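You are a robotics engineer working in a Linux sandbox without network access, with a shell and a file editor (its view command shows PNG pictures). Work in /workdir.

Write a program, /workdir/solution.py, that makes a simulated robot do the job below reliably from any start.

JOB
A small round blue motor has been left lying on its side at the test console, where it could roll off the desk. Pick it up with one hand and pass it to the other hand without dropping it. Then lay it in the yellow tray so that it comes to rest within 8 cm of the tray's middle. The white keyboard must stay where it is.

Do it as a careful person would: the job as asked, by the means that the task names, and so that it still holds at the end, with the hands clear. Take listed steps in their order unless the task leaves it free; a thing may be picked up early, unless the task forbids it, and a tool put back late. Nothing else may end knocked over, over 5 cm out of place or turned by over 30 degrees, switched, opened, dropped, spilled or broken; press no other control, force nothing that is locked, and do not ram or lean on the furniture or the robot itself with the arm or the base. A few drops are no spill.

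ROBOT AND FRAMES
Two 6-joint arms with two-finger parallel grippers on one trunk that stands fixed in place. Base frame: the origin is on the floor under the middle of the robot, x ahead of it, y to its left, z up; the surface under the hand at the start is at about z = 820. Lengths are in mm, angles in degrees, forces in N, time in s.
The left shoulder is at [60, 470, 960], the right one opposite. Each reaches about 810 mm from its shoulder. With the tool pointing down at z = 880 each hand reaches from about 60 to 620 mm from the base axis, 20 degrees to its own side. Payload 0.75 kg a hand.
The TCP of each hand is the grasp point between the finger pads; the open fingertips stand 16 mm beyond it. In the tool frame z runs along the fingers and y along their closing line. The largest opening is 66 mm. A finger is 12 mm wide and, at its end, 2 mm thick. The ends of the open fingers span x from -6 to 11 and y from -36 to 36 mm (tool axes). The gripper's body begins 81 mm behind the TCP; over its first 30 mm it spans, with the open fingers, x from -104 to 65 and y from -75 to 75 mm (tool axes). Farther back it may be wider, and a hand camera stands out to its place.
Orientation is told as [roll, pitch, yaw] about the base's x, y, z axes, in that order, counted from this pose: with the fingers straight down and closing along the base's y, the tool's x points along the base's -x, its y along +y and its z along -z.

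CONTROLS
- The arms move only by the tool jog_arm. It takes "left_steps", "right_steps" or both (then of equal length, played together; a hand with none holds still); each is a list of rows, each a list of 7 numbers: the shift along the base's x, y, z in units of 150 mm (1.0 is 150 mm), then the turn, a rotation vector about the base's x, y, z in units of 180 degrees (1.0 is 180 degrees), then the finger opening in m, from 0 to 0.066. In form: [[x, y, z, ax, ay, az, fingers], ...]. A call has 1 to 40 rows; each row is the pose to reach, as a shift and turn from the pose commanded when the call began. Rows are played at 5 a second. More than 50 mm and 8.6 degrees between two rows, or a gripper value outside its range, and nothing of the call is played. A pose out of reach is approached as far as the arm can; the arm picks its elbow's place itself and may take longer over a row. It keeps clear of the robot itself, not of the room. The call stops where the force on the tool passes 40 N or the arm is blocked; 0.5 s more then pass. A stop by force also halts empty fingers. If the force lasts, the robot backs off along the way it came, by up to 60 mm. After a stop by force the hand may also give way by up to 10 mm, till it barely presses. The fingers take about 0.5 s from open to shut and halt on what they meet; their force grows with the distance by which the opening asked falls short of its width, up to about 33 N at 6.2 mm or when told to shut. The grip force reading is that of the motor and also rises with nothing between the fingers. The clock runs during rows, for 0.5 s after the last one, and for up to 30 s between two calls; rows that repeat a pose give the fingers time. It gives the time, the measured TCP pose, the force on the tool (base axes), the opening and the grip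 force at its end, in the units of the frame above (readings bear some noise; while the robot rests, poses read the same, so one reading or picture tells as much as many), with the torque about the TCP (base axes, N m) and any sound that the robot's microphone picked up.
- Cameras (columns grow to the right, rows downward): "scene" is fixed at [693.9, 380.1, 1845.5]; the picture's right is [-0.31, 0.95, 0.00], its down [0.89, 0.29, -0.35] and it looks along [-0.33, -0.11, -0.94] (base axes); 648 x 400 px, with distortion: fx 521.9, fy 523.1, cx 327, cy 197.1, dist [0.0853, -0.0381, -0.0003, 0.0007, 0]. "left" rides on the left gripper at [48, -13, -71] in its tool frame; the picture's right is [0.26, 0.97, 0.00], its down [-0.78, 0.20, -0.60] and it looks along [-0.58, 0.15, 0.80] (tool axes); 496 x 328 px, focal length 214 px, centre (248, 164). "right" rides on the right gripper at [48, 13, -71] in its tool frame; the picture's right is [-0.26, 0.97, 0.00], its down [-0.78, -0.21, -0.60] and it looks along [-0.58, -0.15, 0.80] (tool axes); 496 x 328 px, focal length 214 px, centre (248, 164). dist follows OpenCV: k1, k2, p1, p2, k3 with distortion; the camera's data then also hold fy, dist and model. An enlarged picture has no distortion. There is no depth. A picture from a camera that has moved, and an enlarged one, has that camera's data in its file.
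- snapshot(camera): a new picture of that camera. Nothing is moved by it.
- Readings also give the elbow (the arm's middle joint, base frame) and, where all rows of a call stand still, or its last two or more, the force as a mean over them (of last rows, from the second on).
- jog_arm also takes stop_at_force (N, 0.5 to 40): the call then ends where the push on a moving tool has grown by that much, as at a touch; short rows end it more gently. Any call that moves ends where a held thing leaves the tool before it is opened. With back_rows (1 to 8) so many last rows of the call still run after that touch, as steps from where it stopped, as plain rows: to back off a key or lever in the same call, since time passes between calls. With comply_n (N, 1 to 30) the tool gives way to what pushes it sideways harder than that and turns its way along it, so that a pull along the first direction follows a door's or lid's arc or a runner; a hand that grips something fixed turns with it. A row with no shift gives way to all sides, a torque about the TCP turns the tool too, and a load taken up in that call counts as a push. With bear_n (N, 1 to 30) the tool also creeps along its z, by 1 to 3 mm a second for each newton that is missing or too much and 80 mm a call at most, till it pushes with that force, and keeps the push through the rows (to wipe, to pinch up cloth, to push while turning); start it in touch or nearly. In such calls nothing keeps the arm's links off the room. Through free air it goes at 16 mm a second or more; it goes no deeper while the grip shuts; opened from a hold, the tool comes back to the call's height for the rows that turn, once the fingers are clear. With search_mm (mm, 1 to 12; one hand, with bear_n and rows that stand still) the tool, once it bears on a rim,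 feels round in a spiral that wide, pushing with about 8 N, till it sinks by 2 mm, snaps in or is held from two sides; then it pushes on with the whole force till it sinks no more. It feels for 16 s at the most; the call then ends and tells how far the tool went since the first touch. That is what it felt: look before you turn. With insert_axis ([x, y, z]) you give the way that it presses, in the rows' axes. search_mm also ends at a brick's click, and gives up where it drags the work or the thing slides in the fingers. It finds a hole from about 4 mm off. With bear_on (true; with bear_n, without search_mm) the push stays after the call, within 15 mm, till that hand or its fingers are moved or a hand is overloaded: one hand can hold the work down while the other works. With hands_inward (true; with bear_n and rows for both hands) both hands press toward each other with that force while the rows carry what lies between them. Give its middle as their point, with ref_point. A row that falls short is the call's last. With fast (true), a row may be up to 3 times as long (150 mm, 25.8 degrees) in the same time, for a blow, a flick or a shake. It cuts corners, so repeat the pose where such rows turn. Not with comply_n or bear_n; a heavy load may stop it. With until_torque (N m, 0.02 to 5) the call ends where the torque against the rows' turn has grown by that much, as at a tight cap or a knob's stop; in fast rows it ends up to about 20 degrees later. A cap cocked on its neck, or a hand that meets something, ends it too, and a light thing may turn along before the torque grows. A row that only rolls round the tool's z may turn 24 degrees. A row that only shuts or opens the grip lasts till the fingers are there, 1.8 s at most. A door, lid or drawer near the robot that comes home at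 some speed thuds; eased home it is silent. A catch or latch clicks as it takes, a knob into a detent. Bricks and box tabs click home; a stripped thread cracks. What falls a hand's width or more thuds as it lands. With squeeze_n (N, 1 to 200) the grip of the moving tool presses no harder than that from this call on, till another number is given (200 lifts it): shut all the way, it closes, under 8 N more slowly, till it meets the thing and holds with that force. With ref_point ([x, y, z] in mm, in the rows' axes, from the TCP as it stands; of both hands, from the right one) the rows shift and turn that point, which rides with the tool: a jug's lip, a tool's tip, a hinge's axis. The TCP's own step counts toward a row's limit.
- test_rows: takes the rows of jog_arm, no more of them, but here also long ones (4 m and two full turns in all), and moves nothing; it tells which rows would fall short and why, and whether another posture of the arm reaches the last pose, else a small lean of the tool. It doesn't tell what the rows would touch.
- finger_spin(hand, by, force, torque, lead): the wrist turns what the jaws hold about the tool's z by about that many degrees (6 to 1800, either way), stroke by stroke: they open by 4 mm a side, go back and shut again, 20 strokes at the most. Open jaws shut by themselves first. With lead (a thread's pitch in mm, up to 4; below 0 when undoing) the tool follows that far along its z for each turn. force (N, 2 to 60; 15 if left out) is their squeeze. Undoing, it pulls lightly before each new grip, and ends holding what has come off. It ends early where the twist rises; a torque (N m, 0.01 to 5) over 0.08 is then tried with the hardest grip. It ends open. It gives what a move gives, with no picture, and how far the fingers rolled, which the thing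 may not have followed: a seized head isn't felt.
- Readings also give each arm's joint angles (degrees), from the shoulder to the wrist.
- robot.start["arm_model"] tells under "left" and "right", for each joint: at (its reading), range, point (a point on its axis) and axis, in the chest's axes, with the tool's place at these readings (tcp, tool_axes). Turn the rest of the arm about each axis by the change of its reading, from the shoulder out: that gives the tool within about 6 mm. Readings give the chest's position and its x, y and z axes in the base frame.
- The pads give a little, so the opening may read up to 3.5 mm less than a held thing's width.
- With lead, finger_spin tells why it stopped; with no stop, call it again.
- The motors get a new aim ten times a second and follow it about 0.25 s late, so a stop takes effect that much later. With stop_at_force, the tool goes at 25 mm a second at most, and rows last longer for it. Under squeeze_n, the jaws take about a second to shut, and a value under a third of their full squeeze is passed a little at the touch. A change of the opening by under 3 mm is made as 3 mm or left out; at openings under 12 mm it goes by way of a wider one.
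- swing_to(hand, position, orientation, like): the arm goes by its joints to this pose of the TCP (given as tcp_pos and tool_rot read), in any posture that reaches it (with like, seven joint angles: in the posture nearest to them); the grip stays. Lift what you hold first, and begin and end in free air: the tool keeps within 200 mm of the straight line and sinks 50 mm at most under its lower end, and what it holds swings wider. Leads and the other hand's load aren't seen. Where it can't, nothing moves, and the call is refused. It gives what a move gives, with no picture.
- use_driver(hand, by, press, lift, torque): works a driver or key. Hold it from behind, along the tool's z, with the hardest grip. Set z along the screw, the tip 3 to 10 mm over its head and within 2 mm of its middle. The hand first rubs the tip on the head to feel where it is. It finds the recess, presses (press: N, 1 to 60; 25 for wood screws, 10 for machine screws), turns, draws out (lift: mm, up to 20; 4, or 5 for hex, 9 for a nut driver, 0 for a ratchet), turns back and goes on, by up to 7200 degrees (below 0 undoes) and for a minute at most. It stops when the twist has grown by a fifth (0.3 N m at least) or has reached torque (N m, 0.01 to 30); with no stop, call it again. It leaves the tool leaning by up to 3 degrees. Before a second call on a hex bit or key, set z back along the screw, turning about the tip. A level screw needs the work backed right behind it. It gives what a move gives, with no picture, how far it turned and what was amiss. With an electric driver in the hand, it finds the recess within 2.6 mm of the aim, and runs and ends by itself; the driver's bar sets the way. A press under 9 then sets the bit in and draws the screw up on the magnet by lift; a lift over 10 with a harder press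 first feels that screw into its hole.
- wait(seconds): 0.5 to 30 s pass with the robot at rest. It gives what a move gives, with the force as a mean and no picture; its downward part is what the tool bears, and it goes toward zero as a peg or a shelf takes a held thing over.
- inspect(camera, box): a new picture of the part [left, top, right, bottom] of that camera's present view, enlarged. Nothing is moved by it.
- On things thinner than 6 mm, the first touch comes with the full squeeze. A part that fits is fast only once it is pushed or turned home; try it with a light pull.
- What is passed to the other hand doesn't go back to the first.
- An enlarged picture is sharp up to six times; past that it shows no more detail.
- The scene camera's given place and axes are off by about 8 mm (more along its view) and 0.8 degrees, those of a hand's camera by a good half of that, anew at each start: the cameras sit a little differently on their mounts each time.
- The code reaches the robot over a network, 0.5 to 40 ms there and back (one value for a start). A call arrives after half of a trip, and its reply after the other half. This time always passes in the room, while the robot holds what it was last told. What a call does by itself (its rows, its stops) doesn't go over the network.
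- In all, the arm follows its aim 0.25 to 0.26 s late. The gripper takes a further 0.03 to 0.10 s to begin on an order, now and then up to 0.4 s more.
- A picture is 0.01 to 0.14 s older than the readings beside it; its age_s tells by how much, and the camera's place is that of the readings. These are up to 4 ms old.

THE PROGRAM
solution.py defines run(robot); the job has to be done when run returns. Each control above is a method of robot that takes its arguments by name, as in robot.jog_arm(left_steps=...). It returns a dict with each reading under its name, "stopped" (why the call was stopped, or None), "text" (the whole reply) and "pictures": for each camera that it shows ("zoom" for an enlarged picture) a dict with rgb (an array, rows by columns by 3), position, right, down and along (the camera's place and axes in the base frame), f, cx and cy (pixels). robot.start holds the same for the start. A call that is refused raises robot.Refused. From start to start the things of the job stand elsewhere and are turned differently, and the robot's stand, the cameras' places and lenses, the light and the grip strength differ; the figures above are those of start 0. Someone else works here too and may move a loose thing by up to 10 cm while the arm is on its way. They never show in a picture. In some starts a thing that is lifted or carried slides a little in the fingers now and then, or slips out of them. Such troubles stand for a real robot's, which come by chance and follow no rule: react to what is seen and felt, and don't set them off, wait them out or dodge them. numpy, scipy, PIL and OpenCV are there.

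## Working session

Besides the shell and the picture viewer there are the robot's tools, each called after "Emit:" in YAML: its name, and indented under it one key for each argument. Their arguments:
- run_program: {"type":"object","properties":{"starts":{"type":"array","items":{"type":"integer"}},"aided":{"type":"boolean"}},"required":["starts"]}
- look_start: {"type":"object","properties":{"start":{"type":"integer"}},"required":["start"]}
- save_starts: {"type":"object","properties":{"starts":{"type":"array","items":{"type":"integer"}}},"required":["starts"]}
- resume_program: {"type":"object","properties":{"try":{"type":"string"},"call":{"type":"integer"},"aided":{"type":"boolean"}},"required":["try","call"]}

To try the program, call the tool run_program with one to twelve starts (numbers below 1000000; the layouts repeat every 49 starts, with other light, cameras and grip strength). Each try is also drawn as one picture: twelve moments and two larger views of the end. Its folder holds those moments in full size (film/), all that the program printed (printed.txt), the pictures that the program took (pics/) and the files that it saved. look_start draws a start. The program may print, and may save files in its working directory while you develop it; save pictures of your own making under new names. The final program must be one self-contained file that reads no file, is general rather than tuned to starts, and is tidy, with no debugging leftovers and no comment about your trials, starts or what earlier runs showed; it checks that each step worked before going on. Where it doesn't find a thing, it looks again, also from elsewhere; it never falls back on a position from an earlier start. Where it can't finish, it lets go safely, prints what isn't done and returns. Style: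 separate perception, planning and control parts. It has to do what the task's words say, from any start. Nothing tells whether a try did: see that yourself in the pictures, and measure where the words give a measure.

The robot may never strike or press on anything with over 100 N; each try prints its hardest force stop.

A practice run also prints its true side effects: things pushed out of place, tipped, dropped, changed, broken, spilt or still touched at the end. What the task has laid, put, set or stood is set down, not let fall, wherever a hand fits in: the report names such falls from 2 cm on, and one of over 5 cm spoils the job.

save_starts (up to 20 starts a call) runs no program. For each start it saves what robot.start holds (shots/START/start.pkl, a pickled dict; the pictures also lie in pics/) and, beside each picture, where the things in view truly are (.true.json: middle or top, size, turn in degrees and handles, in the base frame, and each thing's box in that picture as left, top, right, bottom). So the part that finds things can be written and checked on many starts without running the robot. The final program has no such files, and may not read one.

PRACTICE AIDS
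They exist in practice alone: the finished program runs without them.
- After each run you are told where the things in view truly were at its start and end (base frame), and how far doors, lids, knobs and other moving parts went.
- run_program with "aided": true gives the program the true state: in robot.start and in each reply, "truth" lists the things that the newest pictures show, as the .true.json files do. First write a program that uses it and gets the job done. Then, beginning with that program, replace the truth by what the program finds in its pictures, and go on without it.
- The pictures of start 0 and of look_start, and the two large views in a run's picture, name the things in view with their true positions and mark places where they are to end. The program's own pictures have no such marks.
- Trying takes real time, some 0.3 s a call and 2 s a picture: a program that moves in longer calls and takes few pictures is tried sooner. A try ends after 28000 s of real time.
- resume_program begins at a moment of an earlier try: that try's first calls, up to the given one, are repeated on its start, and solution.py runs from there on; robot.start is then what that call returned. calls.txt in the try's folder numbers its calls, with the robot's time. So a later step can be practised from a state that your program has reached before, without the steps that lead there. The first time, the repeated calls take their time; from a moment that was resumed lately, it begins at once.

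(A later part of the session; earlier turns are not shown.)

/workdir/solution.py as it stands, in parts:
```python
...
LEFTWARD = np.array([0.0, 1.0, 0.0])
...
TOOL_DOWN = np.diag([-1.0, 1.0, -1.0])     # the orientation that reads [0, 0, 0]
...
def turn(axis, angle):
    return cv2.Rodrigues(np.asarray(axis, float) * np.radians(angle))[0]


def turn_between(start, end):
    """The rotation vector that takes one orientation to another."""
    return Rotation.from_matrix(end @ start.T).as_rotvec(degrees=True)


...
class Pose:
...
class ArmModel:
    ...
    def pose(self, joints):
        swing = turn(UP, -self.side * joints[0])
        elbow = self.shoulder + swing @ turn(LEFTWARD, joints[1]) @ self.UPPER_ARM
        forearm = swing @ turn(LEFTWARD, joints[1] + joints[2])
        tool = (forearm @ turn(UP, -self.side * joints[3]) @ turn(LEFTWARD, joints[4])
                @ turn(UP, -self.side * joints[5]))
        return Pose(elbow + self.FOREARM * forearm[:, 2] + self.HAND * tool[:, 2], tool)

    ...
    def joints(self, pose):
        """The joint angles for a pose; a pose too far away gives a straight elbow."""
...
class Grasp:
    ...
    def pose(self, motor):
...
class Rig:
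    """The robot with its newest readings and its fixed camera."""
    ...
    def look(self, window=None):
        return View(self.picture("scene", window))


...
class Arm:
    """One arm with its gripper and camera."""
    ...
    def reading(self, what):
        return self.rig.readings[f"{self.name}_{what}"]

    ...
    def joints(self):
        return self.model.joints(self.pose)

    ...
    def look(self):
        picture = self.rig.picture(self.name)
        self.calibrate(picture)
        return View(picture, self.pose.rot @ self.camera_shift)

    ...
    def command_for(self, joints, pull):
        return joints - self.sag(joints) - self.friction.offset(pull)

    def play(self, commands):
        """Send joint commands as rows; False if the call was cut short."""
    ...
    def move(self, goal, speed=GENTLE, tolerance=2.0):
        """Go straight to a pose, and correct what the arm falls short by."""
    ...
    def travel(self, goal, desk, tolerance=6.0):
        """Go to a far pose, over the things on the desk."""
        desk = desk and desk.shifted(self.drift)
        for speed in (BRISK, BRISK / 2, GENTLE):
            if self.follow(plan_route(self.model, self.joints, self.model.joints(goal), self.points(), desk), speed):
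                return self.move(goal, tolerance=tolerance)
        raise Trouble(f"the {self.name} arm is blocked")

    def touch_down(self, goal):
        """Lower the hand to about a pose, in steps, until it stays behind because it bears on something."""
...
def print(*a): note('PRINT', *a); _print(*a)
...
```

```bash
cd /workdir && cat dev/t_plan.py dev/t_lay.py dev/load.py dev/tab.py; python3 dev/tab.py | head -50
```

```text
exec(open('/workdir/dev/load.py').read())
L,R=ArmModel([60,470,960]),ArmModel([60,-470,960])
for s in map(int,sys.argv[1:]) if sys.argv[1:] else range(39):
    d,T=shot(s); t0=time.time()
    bx=lambda n,sz:Box(Pose(np.array([*T[n]['centre'][:2],820.]),turn(UP,T[n]['yaw'])),sz)
    desk=Desk(bx('hold tray',TRAY_SIZE),bx('keyboard',KEYBOARD_SIZE)); m=Motor(np.array(T['small motor']['centre'])+[0,9,0],np.array([0,-1.,0]))
    g=plan_pick(L,m,desk,True); t1=time.time()
    if g is None: print(s,'no pick'); continue
    g=g[0]; P=g.pose(m); held=m.to_local(P)
    o=f"{s} x{m.centre[0]:.0f} e{g.end} a{g.lean:.0f} t{g.spin:.0f} d{g.depth:.0f} w{g.opening:.0f} q{L.joints(P)[2]:.0f} g{desk.gap(P.to_base(finger_points(g.opening))):.1f}"
    tg=plan_taker_grasp(R,-free_end(held),desk); t2=time.time()
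    if tg is None: print(o,'no taker grasp'); continue
    pp=plan_pass(L,R,held,tg,desk)
    if pp is None: print(o,'no pass'); continue
    offer,tk=pp; mm=held.to_base(offer); tk=plan_take(offer,mm,tk)
    if tk is None: print(o,'no take'); continue
    Q=tk.pose(mm); o+=f" | pass {mm.centre.round()} {yawof(mm.axis):.0f} s{tk.spin:.0f} a{tk.lean} sp{tk.spot} g{cKDTree(offer.to_base(hand_points(42))).query(Q.to_base(hand_points(42)))[0].min():.0f} {desk.gap(offer.to_base(hand_points(66))):.0f} {desk.gap(Q.to_base(hand_points(66))):.0f}"
    h2=mm.to_local(Q); t3=time.time(); lay=plan_lay(R,h2,desk)
    if lay is None: print(o,'no lay'); continue
    lay,c=lay; ml=h2.to_base(lay).to_local(desk.tray.pose)
    pass
    print(o,f"| lay {ml.middle()[:2].round()} y{yawof(ml.axis):.0f} p{np.degrees(np.arcsin(ml.axis[2])):.0f} q{R.joints(lay)[2]:.0f} w{desk.wall_gap(lay.to_base(np.vstack([motor_points(h2),hand_points(LET_GO)]))):.0f} f{lay.to_base(finger_points(LET_GO))[:,2].min()-828:.1f} c{c:.0f}",'| %.1f %.1f %.1f'%(t1-t0,t2-t1,time.time()-t3))
exec(open('/workdir/dev/load.py').read())
R=ArmModel([60,-470,960])
for s in map(int,sys.argv[1:]):
    d,T=shot(s)
    bx=lambda n,sz:Box(Pose(np.array([*T[n]['centre'][:2],820.]),turn(UP,T[n]['yaw'])),sz)
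    desk=Desk(bx('hold tray',TRAY_SIZE),bx('keyboard',KEYBOARD_SIZE)); tray=desk.tray.pose
    out=R.outward(tray.pos); print(s,'dist %.0f'%np.linalg.norm((tray.pos-R.shoulder)[:2]),'rel yaw %.0f'%((T['hold tray']['yaw']-yawof(out)+90)%180-90))
    for lean,depth in((30,2),(35,2),(40,2),(40,-3),(45,-3)):
        m=Motor(np.zeros(3),np.array([1.,0,0])); held=m.to_local(Grasp(-1,-1,lean,0,depth,16).pose(m))
        pts=np.vstack([motor_points(held),hand_points(58)]); res=[]
        for x in range(-60,61,10):
          for y in range(-50,51,10):
            if np.hypot(x,y)>62 or tray.rot@[x,y,0]@out>0: continue
            for yaw in range(-60,61,10):
              for spin in(-24,-16,-8,0,8,16,24):
                axis=heading(yawof(out)+180+yaw); mid=tray.to_base([x,y,29]); P=holding_pose(held,Motor(mid-9*axis,axis),spin)
                q=R.joints(P)[2]
                if q<33: continue
                res.append((q,x,y,yaw,spin,P))
        res.sort(key=lambda r:-r[0]); o=[]
        need=[6,10,14]
        for q,x,y,yaw,spin,P in res:
            g=desk.wall_gap(P.to_base(pts)); fl=P.to_base(finger_points(58))[:,2].min()-828
            if fl<-2: continue
            while need and g>=need[0]: o.append(f'g{need.pop(0)}: q{q:.0f} ({x},{y},y{yaw},s{spin})')
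            if not need: break
        print('  ',lean,depth,*o)
import glob,pickle,json,time,sys
for f in sorted(glob.glob('/workdir/src/[0-4]_*.py')): exec(compile(open(f).read(),f,'exec'))
np.set_printoptions(precision=1,suppress=True,linewidth=190)
def rpy2R(r): return Rotation.from_euler('xyz', r, degrees=True).as_matrix() @ TOOL_DOWN
def shot(s):
    return pickle.load(open(f'/workdir/shots/{s}/start.pkl','rb')),{x['name']:x for x in json.load(open(f'/workdir/shots/{s}/pics/000_scene.true.json'))['things']}
def yawof(v): return np.degrees(np.arctan2(v[1],v[0]))
def draw(view,polys,scale=1,g=0.7):
    im=cv2.resize((255*(view.rgb/255.)**g).astype(np.uint8),None,fx=scale,fy=scale)
    for p in polys: cv2.polylines(im,[np.round(((np.clip(p,-3e3,3e3)+.5)*scale-.5)*16).astype(np.int32)],True,(0,255,0),1,cv2.LINE_AA,4)
    return im
def sheet(ims,cols,path='/workdir/dev/m.png'):
    h=max(i.shape[0] for i in ims); w=max(i.shape[1] for i in ims); M=np.zeros((h*((len(ims)+cols-1)//cols),w*cols,3),np.uint8)
    for k,i in enumerate(ims): M[h*(k//cols):h*(k//cols)+i.shape[0],w*(k%cols):w*(k%cols)+i.shape[1]]=i
    cv2.imwrite(path,M[...,::-1])
import json,pickle,numpy as np,glob,os
from PIL import Image
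ss=sorted(int(os.path.basename(p)) for p in glob.glob('shots/*'))
for s in ss:
    t=json.load(open(f'shots/{s}/pics/000_scene.true.json'))['things']
    d=pickle.load(open(f'shots/{s}/start.pkl','rb'))
    T={x['name']:x for x in t}
    def f(n):
        x=T.get(n)
        return '-' if x is None else f"{[int(v) for v in x['centre']]} {[int(v) for v in x['size']]} y{x['yaw']:.0f} t{x['tilt']}"
    print(s,'M',f('small motor'),'T',f('hold tray'),'K',f('keyboard'),'cam',d['pictures']['scene']['position'].astype(int), [n for n in T if n not in('small motor','hold tray','keyboard','mouse','crimping pliers','blue pliers handle','signal lead')])
for k in range(0,len(ss),9):
    im=Image.new('RGB',(648*3,400*3))
    for i,s in enumerate(ss[k:k+9]):
        d=pickle.load(open(f'shots/{s}/start.pkl','rb'))
        im.paste(Image.fromarray(d['pictures']['scene']['rgb']),(648*(i%3),400*(i//3)))
    im.save(f'dev/sheet{k//9}.png')
0 M [614, 184, 863] [98, 43, 44] y-90 t3 T [487, -38, 840] [220, 160, 40] y16 t0 K [635, 330, 833] [450, 136, 25] y-94 t0 cam [ 693  380 1845] []
1 M [605, 284, 863] [98, 43, 44] y-90 t3 T [552, 40, 840] [220, 160, 40] y18 t0 K [626, 430, 833] [450, 136, 25] y-94 t0 cam [ 141  338 1828] []
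2 M [549, 234, 863] [98, 43, 44] y-90 t3 T [571, -11, 840] [220, 160, 40] y-16 t0 K [570, 380, 833] [450, 136, 25] y-94 t0 cam [ 683  242 1881] []
3 M [610, 284, 863] [98, 43, 44] y-90 t3 T [608, 39, 840] [220, 160, 40] y11 t0 K [631, 430, 833] [450, 136, 25] y-94 t0 cam [ 734  406 1839] []
4 M [649, 184, 863] [98, 43, 44] y-90 t3 T [570, -62, 840] [220, 160, 40] y176 t0 K [670, 330, 833] [450, 136, 25] y-94 t0 cam [ 636  139 1900] []
5 M [601, 234, 863] [98, 43, 44] y-90 t3 T [581, -13, 840] [220, 160, 40] y10 t0 K [622, 380, 833] [450, 136, 25] y-94 t0 cam [ 751  212 1890] []
6 M [600, 234, 863] [98, 43, 44] y-90 t3 T [574, -25, 840] [220, 160, 40] y8 t0 K [621, 380, 833] [450, 136, 25] y-94 t0 cam [ 621  389 1940] []
7 M [669, 261, 863] [98, 43, 44] y-90 t3 T [603, 36, 840] [220, 160, 40] y-167 t0 K [690, 407, 833] [450, 136, 25] y-94 t0 cam [ 859  127 1839] []
8 M [639, 234, 863] [98, 43, 44] y-90 t3 T [605, 22, 840] [220, 160, 40] y19 t0 K [660, 380, 833] [450, 136, 25] y-94 t0 cam [ 687  284 1909] []
9 M [605, 184, 863] [98, 43, 44] y-90 t3 T [543, -36, 840] [220, 160, 40] y-168 t0 K [626, 330, 833] [450, 136, 25] y-94 t0 cam [ 626  135 1871] []
10 M [638, 284, 863] [98, 43, 44] y-90 t3 T [552, 58, 840] [220, 160, 40] y13 t0 K [659, 430, 833] [450, 136, 25] y-94 t0 cam [ 656  219 1897] []
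11 M [607, 284, 863] [98, 43, 44] y-90 t3 T [487, 53, 840] [220, 160, 40] y-24 t0 K [628, 430, 833] [450, 136, 25] y-94 t0 cam [ 795  216 1826] []
12 M [543, 234, 863] [98, 43, 44] y-90 t3 T [559, 11, 840] [220, 160, 40] y-169 t0 K [564, 380, 833] [450, 136, 25] y-94 t0 cam [ 702  253 1862] []
13 M [653, 234, 863] [98, 43, 44] y-90 t3 T [582, 50, 840] [220, 160, 40] y178 t0 K [674, 380, 833] [450, 136, 25] y-94 t0 cam [ 748  440 1887] []
14 M [619, 202, 863] [98, 43, 44] y-90 t3 T [514, -1, 840] [220, 160, 40] y6 t0 K [640, 348, 833] [450, 136, 25] y-94 t0 cam [ 736  483 1845] []
15 M [619, 165, 863] [98, 43, 44] y-90 t3 T [544, -46, 840] [220, 160, 40] y-87 t0 K [640, 311, 833] [450, 136, 25] y-94 t0 cam [ 535  322 1879] []
16 M [655, 234, 863] [98, 43, 44] y-90 t3 T [510, 23, 840] [220, 160, 40] y-12 t0 K [676, 380, 833] [450, 136, 25] y-94 t0 cam [ 797  142 1872] []
17 M [663, 234, 863] [98, 43, 44] y-90 t3 T [588, 20, 840] [220, 160, 40] y12 t0 K [684, 380, 833] [450, 136, 25] y-94 t0 cam [ 816  107 1841] []
18 M [650, 184, 863] [98, 43, 44] y-90 t3 T [475, -54, 840] [220, 160, 40] y-96 t0 K [671, 330, 833] [450, 136, 25] y-94 t0 cam [ 934  505 2134] []
19 M [659, 184, 863] [98, 43, 44] y-90 t3 T [609, -42, 840] [220, 160, 40] y-21 t0 K [680, 330, 833] [450, 136, 25] y-94 t0 cam [ 872  506 1869] []
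20 M [569, 208, 863] [98, 43, 44] y-90 t3 T [516, -30, 840] [220, 160, 40] y-176 t0 K [590, 354, 833] [450, 136, 25] y-94 t0 cam [ 645  198 1864] []
21 M [600, 184, 863] [98, 43, 44] y-90 t3 T [516, -19, 840] [220, 160, 40] y173 t0 K [621, 330, 833] [450, 136, 25] y-94 t0 cam [ 829  378 1825] []
22 M [599, 184, 863] [98, 43, 44] y-90 t3 T [586, -30, 840] [220, 160, 40] y-159 t0 K [620, 330, 833] [450, 136, 25] y-94 t0 cam [ 852  140 1854] []
23 M [550, 234, 863] [98, 43, 44] y-90 t3 T [515, 26, 840] [220, 160, 40] y-1 t0 K [571, 380, 833] [450, 136, 25] y-94 t0 cam [ 738  195 1790] ['enter key']
24 M [583, 184, 863] [98, 43, 44] y-90 t3 T [497, -74, 840] [220, 160, 40] y174 t0 K [604, 330, 833] [450, 136, 25] y-94 t0 cam [ 592  372 1871] []
25 M [642, 284, 863] [98, 43, 44] y-90 t3 T [607, 55, 840] [220, 160, 40] y81 t0 K [663, 430, 833] [450, 136, 25] y-94 t0 cam [ 824  377 2213] []
26 M [538, 234, 863] [98, 43, 44] y-90 t3 T [445, -8, 840] [220, 160, 40] y-93 t0 K [559, 380, 833] [450, 136, 25] y-94 t0 cam [ 568  261 1857] []
27 M [664, 184, 863] [98, 43, 44] y-90 t3 T [639, -45, 840] [220, 160, 40] y-161 t0 K [685, 330, 833] [450, 136, 25] y-94 t0 cam [ 611  199 1928] []
28 M [539, 234, 863] [98, 43, 44] y-90 t3 T [506, -30, 840] [220, 160, 40] y-176 t0 K [560, 380, 833] [450, 136, 25] y-94 t0 cam [ 747  392 1830] []
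29 M [538, 284, 863] [98, 43, 44] y-90 t3 T [503, 16, 840] [220, 160, 40] y179 t0 K [559, 430, 833] [450, 136, 25] y-94 t0 cam [ 643  328 1847] []
30 M [619, 168, 863] [98, 43, 44] y-90 t3 T [494, -66, 840] [220, 160, 40] y95 t0 K [640, 314, 833] [450, 136, 25] y-94 t0 cam [ 661  220 1893] []
31 M [619, 255, 863] [98, 43, 44] y-90 t3 T [543, 19, 840] [220, 160, 40] y-2 t0 K [640, 401, 833] [450, 136, 25] y-94 t0 cam [ 816  146 1823] []
32 M [669, 208, 863] [98, 43, 44] y-90 t3 T [600, -14, 840] [220, 160, 40] y-171 t0 K [690, 354, 833] [450, 136, 25] y-94 t0 cam [ 876  441 1825] []
33 M [702, 184, 863] [98, 43, 44] y-90 t3 T [534, -22, 840] [220, 160, 40] y-1 t0 K [723, 330, 833] [450, 136, 25] y-94 t0 cam [ 686  253 1907] []
34 M [605, 184, 863] [98, 43, 44] y-90 t3 T [536, -42, 840] [220, 160, 40] y18 t0 K [626, 330, 833] [450, 136, 25] y-94 t0 cam [ 829  223 1830] []
35 M [715, 234, 863] [98, 43, 44] y-90 t3 T [570, 11, 840] [220, 160, 40] y-75 t0 K [736, 380, 833] [450, 136, 25] y-94 t0 cam [ 836  392 1898] []
36 M [650, 284, 863] [98, 43, 44] y-90 t3 T [528, 33, 840] [220, 160, 40] y-179 t0 K [671, 430, 833] [450, 136, 25] y-94 t0 cam [ 760   86 1855] []
37 M [600, 284, 863] [98, 43, 44] y-90 t3 T [501, 80, 840] [220, 160, 40] y-172 t0 K [621, 430, 833] [450, 136, 25] y-94 t0 cam [ 597  -35 1768] ['enter key']
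38 M [597, 184, 863] [98, 43, 44] y-90 t3 T [582, -63, 840] [220, 160, 40] y175 t0 K [618, 330, 833] [450, 136, 25] y-94 t0 cam [ 754  101 1875] []
```

```bash
cd /workdir && sed -n '/^LAY_DOWN/,$p' runs/012_start2/notes.txt | head -120 | cut -c1-170
```

```text
LAY_DOWN right
 travel left P([330.,400.,1060.] z[0.,0.,-10.]) DB([573.9,13.4,820.] yaw-16.3 up[0.,0.]) 25
  #34 t67.9 l n25 [329.3,400.3,1063.4] [-0.2,-0.5,0.8] F[-3.,-0.3,-1.3] w54.0 g0.0 el106.0 
     err [-0.7,0.3,3.4] dq [-0.07 -0.5  -0.19  0.06  0.15  0.73] bias [-0.35  0.35] band [1.29 0.29] v 30.0
  #35 pic s right small [553.,-3.,928.] y-140.0 t55 hold  [571.,-11.,840.] y-16.0 t0
  find_motor_near -> M([562.4,-4.8,934.9] yaw-137.4 tilt7.3)
  held M([-5.4,0.5,9.1] yaw2.1 tilt-38.7) drift [6.,-27.8,11.3]
  plan_lay -> (P([571.8,-17.5,866.8] z[4.7,3.5,-8.1]) 3.20)
 travel right P([570.4,-18.6,928.4] z[4.7,3.5,-8.1]) DB([573.9,13.4,820.] yaw-16.3 up[0.,0.]) 4
  #36 t72.2 r n17 [568.3,-19.8,913.6] [-2.6,-33.9,41.1] F[9.8,8.2,-0.7] w43.3 g20.9 el44.7 
     err [-2.1,-1.2,-14.8] dq [0.04 0.93 0.52 0.03 0.02 0.3 ] bias [ 0.74 -0.47] band [1.37 0.34] v 30.0
  #37 t74.3 r n7 [568.7,-19.2,924.8] [-2.6,-34.9,41.2] F[-2.5,-1.6,-0.7] w43.3 g20.5 el44.7 
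     err [-1.7,-0.6,-3.6] dq [ 0.05 -0.06  0.63  0.06 -0.11  0.19] bias [0.71 0.08] band [1.35 0.35] v 10.0
  #38 t75.8 r n5 [569.9,-19.,928.5] [-2.8,-35.1,41.6] F[-7.1,-6.4,-1.6] w43.3 g20.5 el43.9 
     err [-0.5,-0.4,0.1] dq [-0.03  0.   -0.11  0.18  0.35 -0.3 ] bias [0.71 0.02] band [1.35 0.35] v 10.0
  #39 pic s right small [567.,-5.,929.] y-140.0 t97 hold  [571.,-11.,840.] y-16.0 t0
  find_motor_near -> M([576.6,-12.4,923.7] yaw-141.7 tilt4.2)
  held M([-4.9,0.9,9.3] yaw2.0 tilt-39.4) drift [6.,-27.8,11.3]
  #40 pic s scene small [567.,-5.,929.] y-140.0 t97 hold  [571.,-11.,840.] y-16.0 t0
  find_tray -> B([573.9,13.9,820.] yaw-16.5 up[0.,0.])
  #41 pic i scene small [567.,-5.,929.] y-140.0 t97 hold  [571.,-11.,840.] y-16.0 t0
  find_motor_near -> None
  lined DB([580.,-14.,831.3] yaw-16.5 up[0.,0.]) drift [6.,-27.8,11.3]
  plan_lay -> (P([569.1,-14.7,867.4] z[5.,3.1,-8.1]) 3.44)
 travel right P([569.1,-14.7,912.4] z[5.,3.1,-8.1]) DB([573.9,13.9,820.] yaw-16.5 up[0.,0.]) 4
  #42 t78.4 r n6 [570.8,-14.3,916.2] [-2.5,-36.1,36.7] F[5.6,4.8,0.] w43.3 g20.7 el44.6 
     err [1.7,0.4,3.8] dq [-0.19  0.11 -0.87  0.59  0.41 -0.43] bias [ 0.74 -0.17] band [1.32 0.49] v 30.0
  #43 t80.1 r n6 [568.7,-13.4,913.1] [-2.8,-36.,37.1] F[4.8,4.4,-1.] w43.3 g20.8 el45.2 
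     err [-0.4,1.3,0.7] dq [ 0.04 -0.   -0.08  0.27 -0.12 -0.28] bias [ 0.74 -0.21] band [1.32 0.52] v 10.0
  #44 pic s right small [565.,1.,914.] y-144.0 t97 hold  [571.,-11.,840.] y-16.0 t0
  find_motor_near -> M([575.9,-7.2,908.3] yaw-146.1 tilt3.1)
  held M([-4.8,1.,9.5] yaw1.8 tilt-39.2) drift [6.,-27.8,11.3]
  #45 pic s scene small [565.,1.,914.] y-144.0 t97 hold  [571.,-11.,840.] y-16.0 t0
  find_tray -> B([573.9,13.9,820.] yaw-16.5 up[0.,0.])
  #46 pic i scene small [565.,1.,914.] y-144.0 t97 hold  [571.,-11.,840.] y-16.0 t0
  find_motor_near -> None
  lined DB([580.,-14.,831.3] yaw-16.5 up[0.,0.]) drift [6.,-27.8,11.3]
  plan_lay -> (P([573.3,-18.,867.5] z[4.8,3.3,-8.1]) 3.21)
 travel right P([573.3,-18.,912.5] z[4.8,3.3,-8.1]) DB([573.9,13.9,820.] yaw-16.5 up[0.,0.]) 4
  #47 t82.9 r n5 [572.7,-18.1,908.7] [-3.9,-35.6,41.3] F[4.6,5.5,0.4] w43.3 g20.8 el46.0 
     err [-0.6,-0.1,-3.8] dq [ 0.01  0.1   0.48  0.03 -0.44 -0.17] bias [ 0.74 -0.17] band [1.32 0.5 ] v 30.0
  #48 pic s right small [569.,-4.,909.] y-140.0 t98 hold  [571.,-11.,840.] y-16.0 t0
  find_motor_near -> M([579.5,-12.,903.9] yaw-142.7 tilt3.5)
  held M([-4.6,0.7,9.2] yaw2.0 tilt-39.2) drift [6.,-27.8,11.3]
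  #49 pic s scene small [569.,-4.,909.] y-140.0 t98 hold  [571.,-11.,840.] y-16.0 t0
  find_tray -> B([574.1,14.1,820.] yaw163.4 up[0.,0.])
  #50 pic i scene small [570.,-4.,909.] y-140.0 t98 hold  [571.,-11.,840.] y-16.0 t0
  find_motor_near -> M([573.5,22.7,892.6] yaw-144.3 tilt3.1)
  lined DB([580.1,-20.7,831.3] yaw163.4 up[0.,0.]) drift [6.,-34.8,11.3]
  plan_lay -> (P([576.2,-23.7,867.2] z[5.2,2.8,-8.1]) 2.80)
 travel right P([576.2,-23.7,912.2] z[5.2,2.8,-8.1]) DB([574.1,14.1,820.] yaw163.4 up[0.,0.]) 4
  #51 t85.9 r n6 [577.,-23.3,915.7] [-4.,-36.3,35.] F[7.7,6.4,-0.3] w43.3 g20.2 el45.0 
     err [0.8,0.4,3.5] dq [ 0.03 -0.08 -0.39 -0.19  0.17  0.41] bias [ 0.74 -0.22] band [1.32 0.47] v 30.0
  #52 pic s right small [574.,-8.,917.] y-146.0 t98 hold  [571.,-11.,840.] y-16.0 t0
  find_motor_near -> M([583.,-18.2,912.7] yaw-150.4 tilt4.3)
  held M([-4.5,1.2,7.] yaw3.7 tilt-40.8) drift [6.,-34.8,11.3]
  #53 pic s scene small [574.,-8.,917.] y-146.0 t98 hold  [571.,-11.,840.] y-16.0 t0
  find_tray -> B([574.1,13.9,820.] yaw-16.4 up[0.,0.])
  #54 pic i scene small [573.,-8.,917.] y-146.0 t98 hold  [571.,-11.,840.] y-16.0 t0
  find_motor_near -> None
  lined DB([580.2,-20.8,831.3] yaw-16.4 up[0.,0.]) drift [6.,-34.8,11.3]
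  plan_lay -> (P([576.7,-24.3,866.3] z[5.4,2.6,-8.]) 4.49)
 touch_down right P([576.7,-24.3,866.3] z[5.4,2.6,-8.])
  #55 t89.7 r n10 [576.7,-24.9,881.3] [-5.8,-36.2,35.6] F[-9.5,-9.,-0.9] w43.3 g20.6 el48.8 
     err [-0.,-0.6,1.] dq [-0.02 -0.19  0.16 -0.06  0.03  0.25] bias [ 0.65 -0.15] band [1.39 0.44] v 10.0
  #56 t90.5 r n1 [576.8,-24.2,879.5] [-5.7,-36.5,35.5] F[3.8,4.9,3.1] w43.3 g20.6 el49.3 
  #57 t91.2 r n1 [576.6,-24.9,875.6] [-5.7,-36.4,35.4] F[2.1,3.1,2.2] w43.3 g21.1 el49.7 
  #58 t91.9 r n1 [576.6,-24.5,873.1] [-5.7,-36.5,35.5] F[4.2,5.3,3.5] w43.3 g20.8 el49.8 
  #59 t92.6 r n1 [576.5,-24.6,870.2] [-5.7,-36.5,35.4] F[5.,5.6,3.4] w43.3 g20.4 el50.1 
  #60 t93.3 r n1 [576.4,-24.8,867.] [-5.7,-36.5,35.5] F[4.5,4.6,2.6] w43.3 g20.6 el50.4 
  #61 t94.0 r n1 [576.6,-24.4,863.8] [-5.7,-36.4,35.5] F[3.8,3.5,3.] w43.3 g20.4 el50.4 
  #62 t94.8 r n1 [576.8,-24.5,861.1] [-5.7,-36.4,35.6] F[2.8,2.9,1.9] w43.3 g20.5 el50.4 
  #63 t95.5 r n1 [577.1,-24.,858.8] [-5.7,-36.5,35.6] F[5.7,4.3,3.2] w43.3 g20.8 el50.5 
  #64 t96.2 r n1 [576.1,-25.,853.9] [-5.8,-36.4,35.6] F[5.2,4.4,2.8] w43.3 g20.5 el51.4 
  #65 t96.9 r n1 [576.2,-24.9,851.9] [-5.7,-36.5,35.6] F[4.7,3.8,3.5] w43.3 g21.0 el51.5 
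  #66 t97.6 r n1 [576.1,-25.,848.8] [-5.7,-36.5,35.6] F[3.7,4.8,2.6] w43.3 g20.6 el51.5 
  #67 t98.3 r n1 [576.4,-24.9,847.2] [-5.7,-36.5,35.6] F[2.8,4.9,3.3] w43.3 g19.6 el51.6 
  #68 t99.0 r n1 [577.4,-24.3,847.1] [-5.8,-36.8,35.6] F[0.5,1.1,4.6] w43.3 g20.6 el51.6 
PRINT Trouble: the motor does not come to bear on anything.
LAY_DOWN right
 travel left P([330.,400.,1060.] z[0.,0.,-10.]) DB([574.1,13.9,820.] yaw-16.4 up[0.,0.]) 25
  #69 t100.6 l n5 [332.6,398.6,1056.] [0.2,0.9,0.] F[5.3,-2.2,-2.5] w54.0 g0.0 el105.9 
     err [2.6,-1.4,-4.] dq [ 0.12  1.16 -0.32  0.03  0.08  0.12] bias [0.15 0.22] band [1.15 0.29] v 30.0
  #70 pic s right small [573.,-8.,848.] y-146.0 t98 hold  [571.,-11.,840.] y-16.0 t0
  find_motor_near -> M([586.1,-18.9,842.] yaw-150.0 tilt2.9)
  held M([-5.1,0.3,9.9] yaw2.5 tilt-40.1) drift [6.,-34.8,11.3]
  plan_lay -> (P([576.3,-23.3,867.7] z[5.2,2.9,-8.]) 3.00)
 travel right P([575.8,-23.8,929.6] z[5.2,2.9,-8.]) DB([574.1,13.9,820.] yaw-16.4 up[0.,0.]) 4
PRINT Trouble: jog_arm was refused: row 1 steps farther than a row can; nothing moved.
LAY_DOWN right
 travel left P([330.,400.,1060.] z[0.,0.,-10.]) DB([574.1,13.9,820.] yaw-16.4 up[0.,0.]) 25
  #72 t102.5 l n5 [330.,401.2,1063.] [-0.2,-0.7,0.] F[0.,0.2,0.5] w54.0 g0.1 el106.1 
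     err [0.,1.2,3.] dq [-0.25 -0.54 -0.07  0.02 -0.12 -0.26] bias [0.  0.2] band [1.11 0.29] v 30.0
  #73 pic s right small [573.,-7.,848.] y-145.0 t98 hold  [571.,-11.,840.] y-16.0 t0
  find_motor_near -> M([585.1,-18.3,841.8] yaw-148.2 tilt4.7)
  held M([-4.9,1.2,9.4] yaw-0.1 tilt-41.9) drift [6.,-34.8,11.3]
  plan_lay -> (P([577.5,-24.2,868.4] z[5.3,2.9,-8.]) 4.46)
 travel right P([577.4,-24.2,930.4] z[5.3,2.9,-8.]) DB([574.1,13.9,820.] yaw-16.4 up[0.,0.]) 4
  #74 t104.5 r n9 [574.8,-27.4,865.8] [-4.9,-33.1,34.8] F[8.1,8.1,1.1] w43.3 g20.5 el46.1 stopped in row 6 (right hand): the force on the tool passed its limit at 40 N (t
PRINT STOP 74 stopped in row 6 (right hand): the force on the tool passed its limit at 40 N (the readings are from after the stop); the commanded pose is now the me
     err [-2.6,-3.2,-64.6] dq [ 0.15  4.68  2.09 -1.41 -2.79  1.4 ] bias [ 0.65 -0.15] band [1.39 0.44] v 30.0
  #75 t106.0 r n11 [572.1,-28.8,864.3] [-4.7,-32.2,34.7] F[-3.,-4.2,0.1] w43.3 g19.8 el46.4 stopped in row 6 (right hand): the force on the tool passed its limit at 40 N 
PRINT STOP 75 stopped in row 6 (right hand): the force on the tool passed its limit at 40 N (the readings are from after the stop); the commanded pose is now the me
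     err [-5.3,-4.6,-66.1] dq [ 0.15  4.54  2.32 -0.9  -2.05  1.08] bias [ 0.65 -0.15] band [1.39 0.44] v 15.0
  #76 t109.3 r n14 [575.7,-26.1,915.8] [-3.6,-35.7,34.6] F[20.,17.9,-0.3] w43.3 g20.9 el45.6 
     err [-1.7,-1.9,-14.6] dq [-0.11  0.46  1.49  0.28 -0.93 -0.33] bias [1.1  1.28] band [1.39 0.47] v 10.0
  #77 t111.3 r n7 [576.4,-24.7,926.6] [-3.3,-36.7,33.7] F[21.4,19.,-0.2] w43.3 g20.1 el45.0 
     err [-1.,-0.5,-3.8] dq [ 0.07 -0.14  0.94 -0.27 -0.63  0.78] bias [1.03 1.76] band [1.39 0.52] v 10.0
  #78 pic s right small [573.,-10.,928.] y-147.0 t97 hold  [571.,-11.,840.] y-16.0 t0
  find_motor_near -> M([584.6,-19.5,921.2] yaw-149.3 tilt3.6)
  held M([-4.5,0.4,10.1] yaw1.1 tilt-40.4) drift [6.,-34.8,11.3]
  #79 pic s scene small [573.,-10.,928.] y-147.0 t97 hold  [571.,-11.,840.] y-16.0 t0
  find_tray -> B([574.,14.,820.] yaw163.5 up[0.,0.])
  #80 pic i scene small [573.,-10.,928.] y-147.0 t97 hold  [571.,-11.,840.] y-16.0 t0
  find_motor_near -> M([580.1,13.,909.3] yaw-147.8 tilt3.2)
  lined DB([578.4,-18.7,831.3] yaw163.5 up[0.,0.]) drift [4.4,-32.7,11.3]
  plan_lay -> (P([573.9,-21.3,868.5] z[5.2,2.9,-8.]) 3.03)
 travel right P([573.9,-21.3,913.5] z[5.2,2.9,-8.]) DB([574.,14.,820.] yaw163.5 up[0.,0.]) 4
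  #81 t114.1 r n5 [574.5,-21.5,915.6] [-3.6,-36.4,35.3] F[-9.2,-8.5,-1.7] w43.3 g20.3 el45.8 
     err [0.6,-0.2,2.1] dq [-0.02  0.01 -0.41 -0.04  0.36  0.06] bias [1.03 1.69] band [1.39 0.57] v 30.0
```

```bash
cd /workdir && sed -n '/^LAY_DOWN/,/^CLEAR/p' runs/012_start5/notes.txt | cut -c1-150; echo; grep -B14 -A8 'stopped in' runs/012_start10/notes.txt | cut -c1-150
```

```text
LAY_DOWN right
 travel left P([330.,400.,1060.] z[0.,0.,-10.]) DB([587.3,-19.8,820.] yaw10.4 up[0.,0.]) 25
  #37 t70.4 l n25 [330.6,401.2,1063.] [0.1,-0.8,0.8] F[-10.9,2.,-7.2] w54.0 g0.1 el106.0 
     err [0.6,1.2,3.] dq [-0.05 -0.44 -0.16 -0.31 -0.14  0.76] bias [-0.29  0.61] band [1.29 0.62] v 30.0
  #38 pic s right small [555.,-12.,928.] y-135.0 t52 hold  [581.,-13.,840.] y10.0 t0
  find_motor_near -> M([561.5,-9.4,926.6] yaw-130.6 tilt5.5)
  held M([-8.9,1.1,7.5] yaw0.9 tilt-37.7) drift [1.3,2.2,-0.]
  plan_lay -> (P([579.2,-19.8,851.7] z[4.3,3.8,-8.2]) 4.21)
 travel right P([577.3,-21.5,913.2] z[4.3,3.8,-8.2]) DB([587.3,-19.8,820.] yaw10.4 up[0.,0.]) 4
  #39 t72.2 r n20 [552.2,-22.4,918.4] [45.2,-21.7,24.] F[-32.,-17.3,0.4] w44.0 g32.1 el37.3 stopped in row 5 (right hand): the force on the tool passe
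PRINT STOP 39 stopped in row 5 (right hand): the force on the tool passed its limit at 40 N (the readings are from after the stop); the commanded pose
     err [-25.1,-0.9,5.2] dq [-10.18   6.34  -7.07  46.43  17.55  -7.63] bias [ 0.29 -0.26] band [1.03 0.32] v 30.0
  #40 t74.6 r n34 [544.9,-27.5,897.7] [44.5,-20.2,24.2] F[-21.9,-12.7,-0.1] w44.0 g32.3 el43.2 stopped in row 10 (right hand): the force on the tool p
PRINT STOP 40 stopped in row 10 (right hand): the force on the tool passed its limit at 40 N (the readings are from after the stop); the commanded pos
     err [-32.4,-6.,-15.5] dq [-10.13   5.07  -1.17  46.92  15.36  -9.98] bias [ 0.29 -0.26] band [1.03 0.32] v 15.0
  #41 t83.2 r n40 [573.5,-22.4,891.6] [-2.8,-33.2,47.4] F[-11.7,-9.7,-4.6] w44.0 g32.0 el44.9 
     err [-3.8,-0.9,-21.6] dq [0.07 1.48 0.55 0.37 0.02 0.62] bias [ 1.75 -0.26] band [1.03 0.32] v 10.0
  #42 t85.3 r n8 [577.4,-21.9,909.4] [-3.9,-34.9,48.5] F[-2.7,-1.9,-2.4] w44.0 g32.1 el44.3 
     err [0.1,-0.4,-3.8] dq [-0.04  0.3   0.06  0.06 -0.1  -0.06] bias [ 1.9 -0.2] band [1.04 0.32] v 10.0
  #43 pic s right small [577.,-13.,913.] y-135.0 t96 hold  [581.,-13.,840.] y10.0 t0
  find_motor_near -> M([584.7,-13.,908.3] yaw-135.7 tilt1.0)
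  held M([-8.9,0.9,7.4] yaw2.4 tilt-36.0) drift [1.3,2.2,-0.]
  #44 pic s scene small [576.,-13.,912.] y-135.0 t96 hold  [581.,-13.,840.] y10.0 t0
  find_tray -> B([587.9,-19.2,820.] yaw10.2 up[0.,0.])
  #45 pic i scene small [576.,-13.,913.] y-135.0 t96 hold  [581.,-13.,840.] y10.0 t0
  find_motor_near -> M([587.2,-15.3,908.3] yaw-134.2 tilt0.8)
  lined DB([585.4,-16.9,820.] yaw10.2 up[0.,0.]) drift [-2.5,2.3,-0.]
  plan_lay -> (P([576.5,-14.2,850.4] z[4.3,3.9,-8.2]) 4.55)
 travel right P([575.8,-14.9,895.3] z[4.3,3.9,-8.2]) DB([587.9,-19.2,820.] yaw10.2 up[0.,0.]) 4
  #46 t88.5 r n5 [576.5,-15.1,905.7] [-2.2,-35.9,46.1] F[-16.2,-15.3,-0.7] w44.0 g32.2 el44.0 
     err [0.7,-0.2,10.4] dq [-0.   -0.85 -0.13 -0.24  0.32  0.35] bias [ 1.77 -0.2 ] band [1.14 0.32] v 30.0
  #47 t90.3 r n6 [575.6,-14.4,902.1] [-2.1,-35.7,46.4] F[10.3,7.6,0.7] w43.7 g31.4 el44.3 
     err [-0.2,0.5,6.8] dq [ 0.02 -0.6   0.01  0.1   0.15 -0.11] bias [ 1.51 -0.2 ] band [1.31 0.32] v 10.0
  #48 t92.1 r n6 [576.4,-15.4,897.1] [-2.3,-35.5,46.1] F[8.5,6.7,0.4] w43.7 g32.2 el44.3 
     err [0.6,-0.5,1.8] dq [ 0.02 -0.26  0.25 -0.42 -0.25  0.47] bias [ 1.43 -0.2 ] band [1.37 0.32] v 10.0
  #49 pic s right small [576.,-6.,901.] y-137.0 t94 hold  [581.,-13.,840.] y10.0 t0
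  find_motor_near -> M([583.5,-6.6,896.5] yaw-137.0 tilt2.2)
  held M([-8.8,1.3,6.9] yaw2.2 tilt-37.8) drift [-2.5,2.3,-0.]
  #50 pic s scene small [576.,-6.,900.] y-137.0 t94 hold  [581.,-13.,840.] y10.0 t0
  find_tray -> B([587.9,-19.1,820.] yaw10.2 up[0.,0.])
  #51 pic i scene small [576.,-6.,900.] y-137.0 t94 hold  [581.,-13.,840.] y10.0 t0
  find_motor_near -> M([586.4,-8.9,896.5] yaw-135.6 tilt1.8)
  lined DB([584.9,-16.9,820.] yaw10.2 up[0.,0.]) drift [-3.,2.2,-0.]
  plan_lay -> (P([576.5,-18.1,851.4] z[4.6,3.5,-8.2]) 4.09)
 touch_down right P([576.5,-18.1,851.4] z[4.6,3.5,-8.2])
  #52 t95.8 r n9 [576.4,-17.1,865.] [-3.1,-35.1,43.4] F[6.1,6.3,-0.2] w43.7 g32.3 el47.4 
     err [-0.1,1.,-0.4] dq [ 0.03  0.19 -0.29  0.21  0.07  0.  ] bias [ 1.5  -0.31] band [1.34 0.37] v 10.0
  #53 t96.5 r n1 [576.1,-17.8,862.5] [-3.3,-34.9,43.5] F[-3.7,-3.9,0.5] w43.7 g31.9 el47.4 
  #54 t97.3 r n1 [576.8,-17.2,860.7] [-3.4,-35.,43.6] F[4.3,2.9,1.8] w43.7 g31.6 el47.5 
  #55 t98.0 r n1 [577.,-17.1,857.2] [-3.4,-35.,43.6] F[2.1,1.9,2.2] w43.7 g31.8 el47.5 
  #56 t98.7 r n1 [576.8,-17.4,852.3] [-3.4,-34.7,43.6] F[-6.6,-6.,0.5] w43.7 g31.9 el47.5 
  #57 t99.4 r n1 [577.5,-16.6,851.7] [-3.4,-35.1,43.7] F[5.3,4.2,1.6] w43.7 g31.8 el47.5 
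  #58 t100.2 r n1 [577.7,-16.8,847.8] [-3.4,-35.,43.6] F[0.8,0.3,2.7] w43.7 g31.9 el47.6 
  #59 t100.9 r n1 [577.6,-16.7,845.2] [-3.4,-35.1,43.7] F[5.6,5.7,1.9] w43.7 g32.0 el47.8 
  #60 t101.6 r n1 [577.7,-16.7,843.9] [-3.4,-35.3,43.7] F[5.9,5.7,3.4] w43.7 g31.9 el48.1 
  #61 t102.3 r n1 [578.6,-15.9,843.9] [-3.4,-35.6,43.7] F[4.4,3.8,4.4] w43.7 g31.9 el48.2 
  #62 t103.0 r n1 [579.1,-15.5,843.8] [-3.4,-35.9,43.6] F[-1.9,-2.3,5.6] w43.7 g30.8 el48.2 
  #63 t103.8 r n1 [580.2,-14.4,846.9] [-3.4,-36.1,43.6] F[-19.4,-16.9,-0.6] w43.7 g31.3 el47.5 
 release right
  #64 t105.8 r n1 [580.,-15.3,846.3] [-3.6,-35.8,43.7] F[-8.9,-9.5,-0.3] w43.7 g13.5 el47.4 
  #65 t107.2 r n1 [580.1,-15.5,846.3] [-3.7,-35.7,43.8] F[-10.6,-9.7,-0.9] w47.7 g0.0 el47.4 
  #66 t108.5 r n1 [580.3,-15.7,846.5] [-3.8,-35.7,44.] F[-10.5,-10.6,-0.7] w53.6 g0.0 el47.3 
CLEAR_HANDS

  #13 t22.7 l n1 [636.6,315.,864.9] [-6.7,23.5,84.7] F[-8.,0.4,-3.3] w49.0 g0.1 el49.6 
  #14 t23.4 l n1 [636.7,315.1,865.1] [-6.8,23.5,84.6] F[-5.1,-0.2,0.] w42.9 g13.7 el49.6 
  #15 t24.1 l n1 [636.8,315.2,865.1] [-6.9,23.5,84.6] F[-4.8,0.1,-0.4] w42.6 g32.1 el49.6 
  #16 t27.4 l n14 [634.2,317.3,921.4] [-6.5,23.2,84.5] F[19.7,-3.9,-2.7] w42.6 g32.6 el43.5 
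     err [0.7,1.7,-4.8] dq [-0.1   0.77 -0.63 -0.26  0.36 -0.23] bias [0.2  0.91] band [1.48 0.45] v 10.0
PASS_OVER left right
  #17 pic s left small [635.,286.,919.] y-90.0 t3 hold  [552.,58.,840.] y13.0 t0
  find_motor_near -> M([632.6,294.6,921.9] yaw-91.8 tilt-1.0)
  held M([21.1,0.3,8.5] yaw-1.1 tilt24.4) drift [-1.9,-11.7,2.4]
  plan_lay -> (P([527.6,51.7,850.4] z[4.2,4.4,-7.9]) 35.19)
  plan_lay -> (P([532.8,56.9,851.1] z[4.2,4.8,-7.7]) 37.18)
  plan_taker_grasp -> G(e-1 a30 s0 d2.0 w66 sp18.0)
  plan_pass -> (P([557.7,61.5,927.2] z[-0.4,-8.,-6.1]) G(e-1 a30 s90 d2.0 w66 sp18.0))
 travel left P([557.7,61.5,927.2] z[-0.4,-8.,-6.1]) DB([553.6,68.4,820.] yaw13.4 up[0.,0.]) 10
  #18 t29.1 l n23 [632.8,316.7,922.6] [-6.9,23.,83.9] F[-8.2,0.3,-3.1] w42.6 g32.4 el44.6 stopped in row 3 (left hand): the force on the tool passed i
PRINT STOP 18 stopped in row 3 (left hand): the force on the tool passed its limit at 40 N (the readings are from after the stop); the commanded pose 
     err [75.1,255.2,-4.6] dq [-18.78  -2.52  -6.19 -30.85  15.83  65.85] bias [0.2  0.91] band [1.48 0.45] v 30.0
  #19 t37.6 l n40 [556.6,63.,909.5] [-49.6,15.5,9.2] F[7.9,-3.3,1.3] w42.6 g32.1 el50.6 
  #20 t38.4 l n1 [555.7,63.,909.2] [-49.4,15.7,9.] F[-7.7,3.,-7.5] w42.6 g32.1 el50.6 
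     err [-2.,1.5,-18.] dq [ 0.1   1.52 -0.23 -1.1   0.38 -0.05] bias [1.69 0.7 ] band [1.46 0.46] v 15.0
  #21 t40.3 l n7 [558.,62.4,928.5] [-51.,14.9,9.5] F[10.9,-5.8,-4.4] w42.6 g32.3 el51.0 
     err [0.3,0.9,1.3] dq [-0.02 -0.37  0.35 -0.25 -0.26  0.15] bias [1.48 0.93] band [1.34 0.44] v 10.0
  #22 pic s left small [532.,46.,928.] y-150.0 t46 hold  [552.,58.,840.] y13.0 t0
  find_motor_near -> M([537.6,52.1,929.1] yaw-150.6 tilt-1.1)
```

```bash
cd /workdir && cat dev/torq.py; cat > dev/exp1.py <<'EOF'

def run(robot):
    rig = Rig(robot); arm = Arm(rig, 'right'); m = arm.model
    f = lambda v: np.array2string(np.asarray(v, float), precision=1, suppress_small=True, separator=',').replace(' ', '')
    def tau():
        q = arm.joints; p = m.pose(q); F = np.array(arm.reading('ft_force')); M = np.array(arm.reading('torque')); out = []
        for j in range(6):
            d = np.zeros(6); d[j] = 0.01; p2 = m.pose(q + d)
            out.append((F @ (p2.pos - p.pos) / 1000 + M @ np.radians(turn_between(p.rot, p2.rot))) / np.radians(0.01))
        return np.array(out)
    def resync():
        if rig.readings['stopped']: arm.command = arm.joints
    def go(q):
        for _ in range(4):
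            cmds = [arm.command + (arm.command_for(q, 0) - arm.command) * s for s in np.linspace(0, 1, 30)[1:]]
            ok = arm.play(cmds); resync()
            if ok: return
    def q_of(sh, el): return np.array([30, sh, el, 0, 145 - sh - el, 0.])
    def sweep(name, a, b, n):
        go(q_of(*a))
        qs = [q_of(*(np.array(a) + (np.array(b) - np.array(a)) * s)) for s in np.linspace(0, 1, n + 1)[1:]]
        arm.play([arm.command_for(q, 0) for q in qs]); st = rig.readings['stopped']; resync()
        print(name, n, 'stop', st and st[11:18], 'q', f(arm.joints[1:3]), 'F%.0f' % np.linalg.norm(arm.reading('ft_force')), 'tau', f(tau()))
    arm.travel(m.pose(q_of(25, 70)), None)
    for n in (40, 14, 7):
        sweep('out', (30, 65), (50, 25), n)
    for n in (20, 6):
        sweep('elbow up', (40, 55), (40, 25), n)
        sweep('both down', (40, 25), (50, 28), n)
        sweep('both up', (50, 30), (40, 27), n)
        sweep('elbow down', (40, 27), (40, 50), n)
    for el in (45, 38, 32):
        go(q_of(38, 55)); go(q_of(38, el))
        sweep('sh down', (38, el), (48, el), 10)
        sweep('sh up', (48, el), (38, el), 10)
        sweep('in', (38, el), (28, el + 20), 20)
    go(q_of(20, 75))
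    for lean in (0, 55, 70, 85):
        rot = turn(LEFTWARD, -lean) @ TOOL_DOWN
        base = np.array([600., -90, 0]) if lean else np.array([470., -70, 0])
        arm.travel(Pose(base + [0, 0, 930], rot), None); resync()
        try: arm.touch_down(Pose(base + [0, 0, 855 if lean < 80 else 870], rot))
        except Trouble as t:
            print('none', f(arm.pose.pos))
            try: arm.touch_down(Pose(base + [0, 0, 830], rot))
            except Trouble: pass
        print('lean', lean, f(arm.pose.pos), f(arm.reading('tool_rot')))
        rig.look()
        arm.move(Pose(base + [0, 0, 930], rot), 20, 10)
EOF
cat src/[0-4]_*.py dev/exp1.py > solution.py
```

```text
import sys; A=sys.argv[1:]; sys.argv=sys.argv[:1]
exec(open('/workdir/dev/lag.py').read())
def jac(M,q):
    p=M.pose(q); return np.array([np.append((M.pose(q+d).pos-p.pos)/1000/np.radians(.01),turn_between(p.rot,M.pose(q+d).rot)/.01) for d in .01*np.eye(6)])
def scatter(x,y,c,title):
    im=np.full((260,320,3),255,np.uint8); sx=140/np.abs(x).max(); sy=110/np.abs(y).max()
    cv2.line(im,(160,0),(160,260),(200,200,200)); cv2.line(im,(0,135),(320,135),(200,200,200))
    for a,b,l in zip(x,y,c): cv2.circle(im,(int(160+a*sx),int(135-b*sy)),2,(255,0,0) if l else (0,0,255),-1)
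    cv2.putText(im,title,(2,12),0,.42,(0,0,0)); cv2.putText(im,'x%.2f y%.2f'%(np.abs(x).max(),np.abs(y).max()),(2,255),0,.42,(0,0,0)); return im
ims=[]
for k in range(len(A)//3):
    run,h,last=A[3*k:3*k+3]
    C=load(run); M=ArmModel([60,470 if h=='left' else -470,960]); S=[e for e in series(run,h) if e['n']<=int(last)]
    T=np.array([jac(M,e['q'])@np.append(e['F'],C[e['n']]['rep'][h+'_torque']) for e in S]); O=np.array([e['q']-e['path'][-1]-e['sag'] for e in S]); ld=np.array([e['load'] for e in S])
    for j in range(6):
        a,b=np.polyfit(T[:,j],O[:,j],1); ims.append(scatter(T[:,j],O[:,j],ld,f'{h} j{j} a{a:.3f} b{b:.2f} rms {np.std(O[:,j]-a*T[:,j]):.2f}'))
if ims: sheet(ims,6)
```

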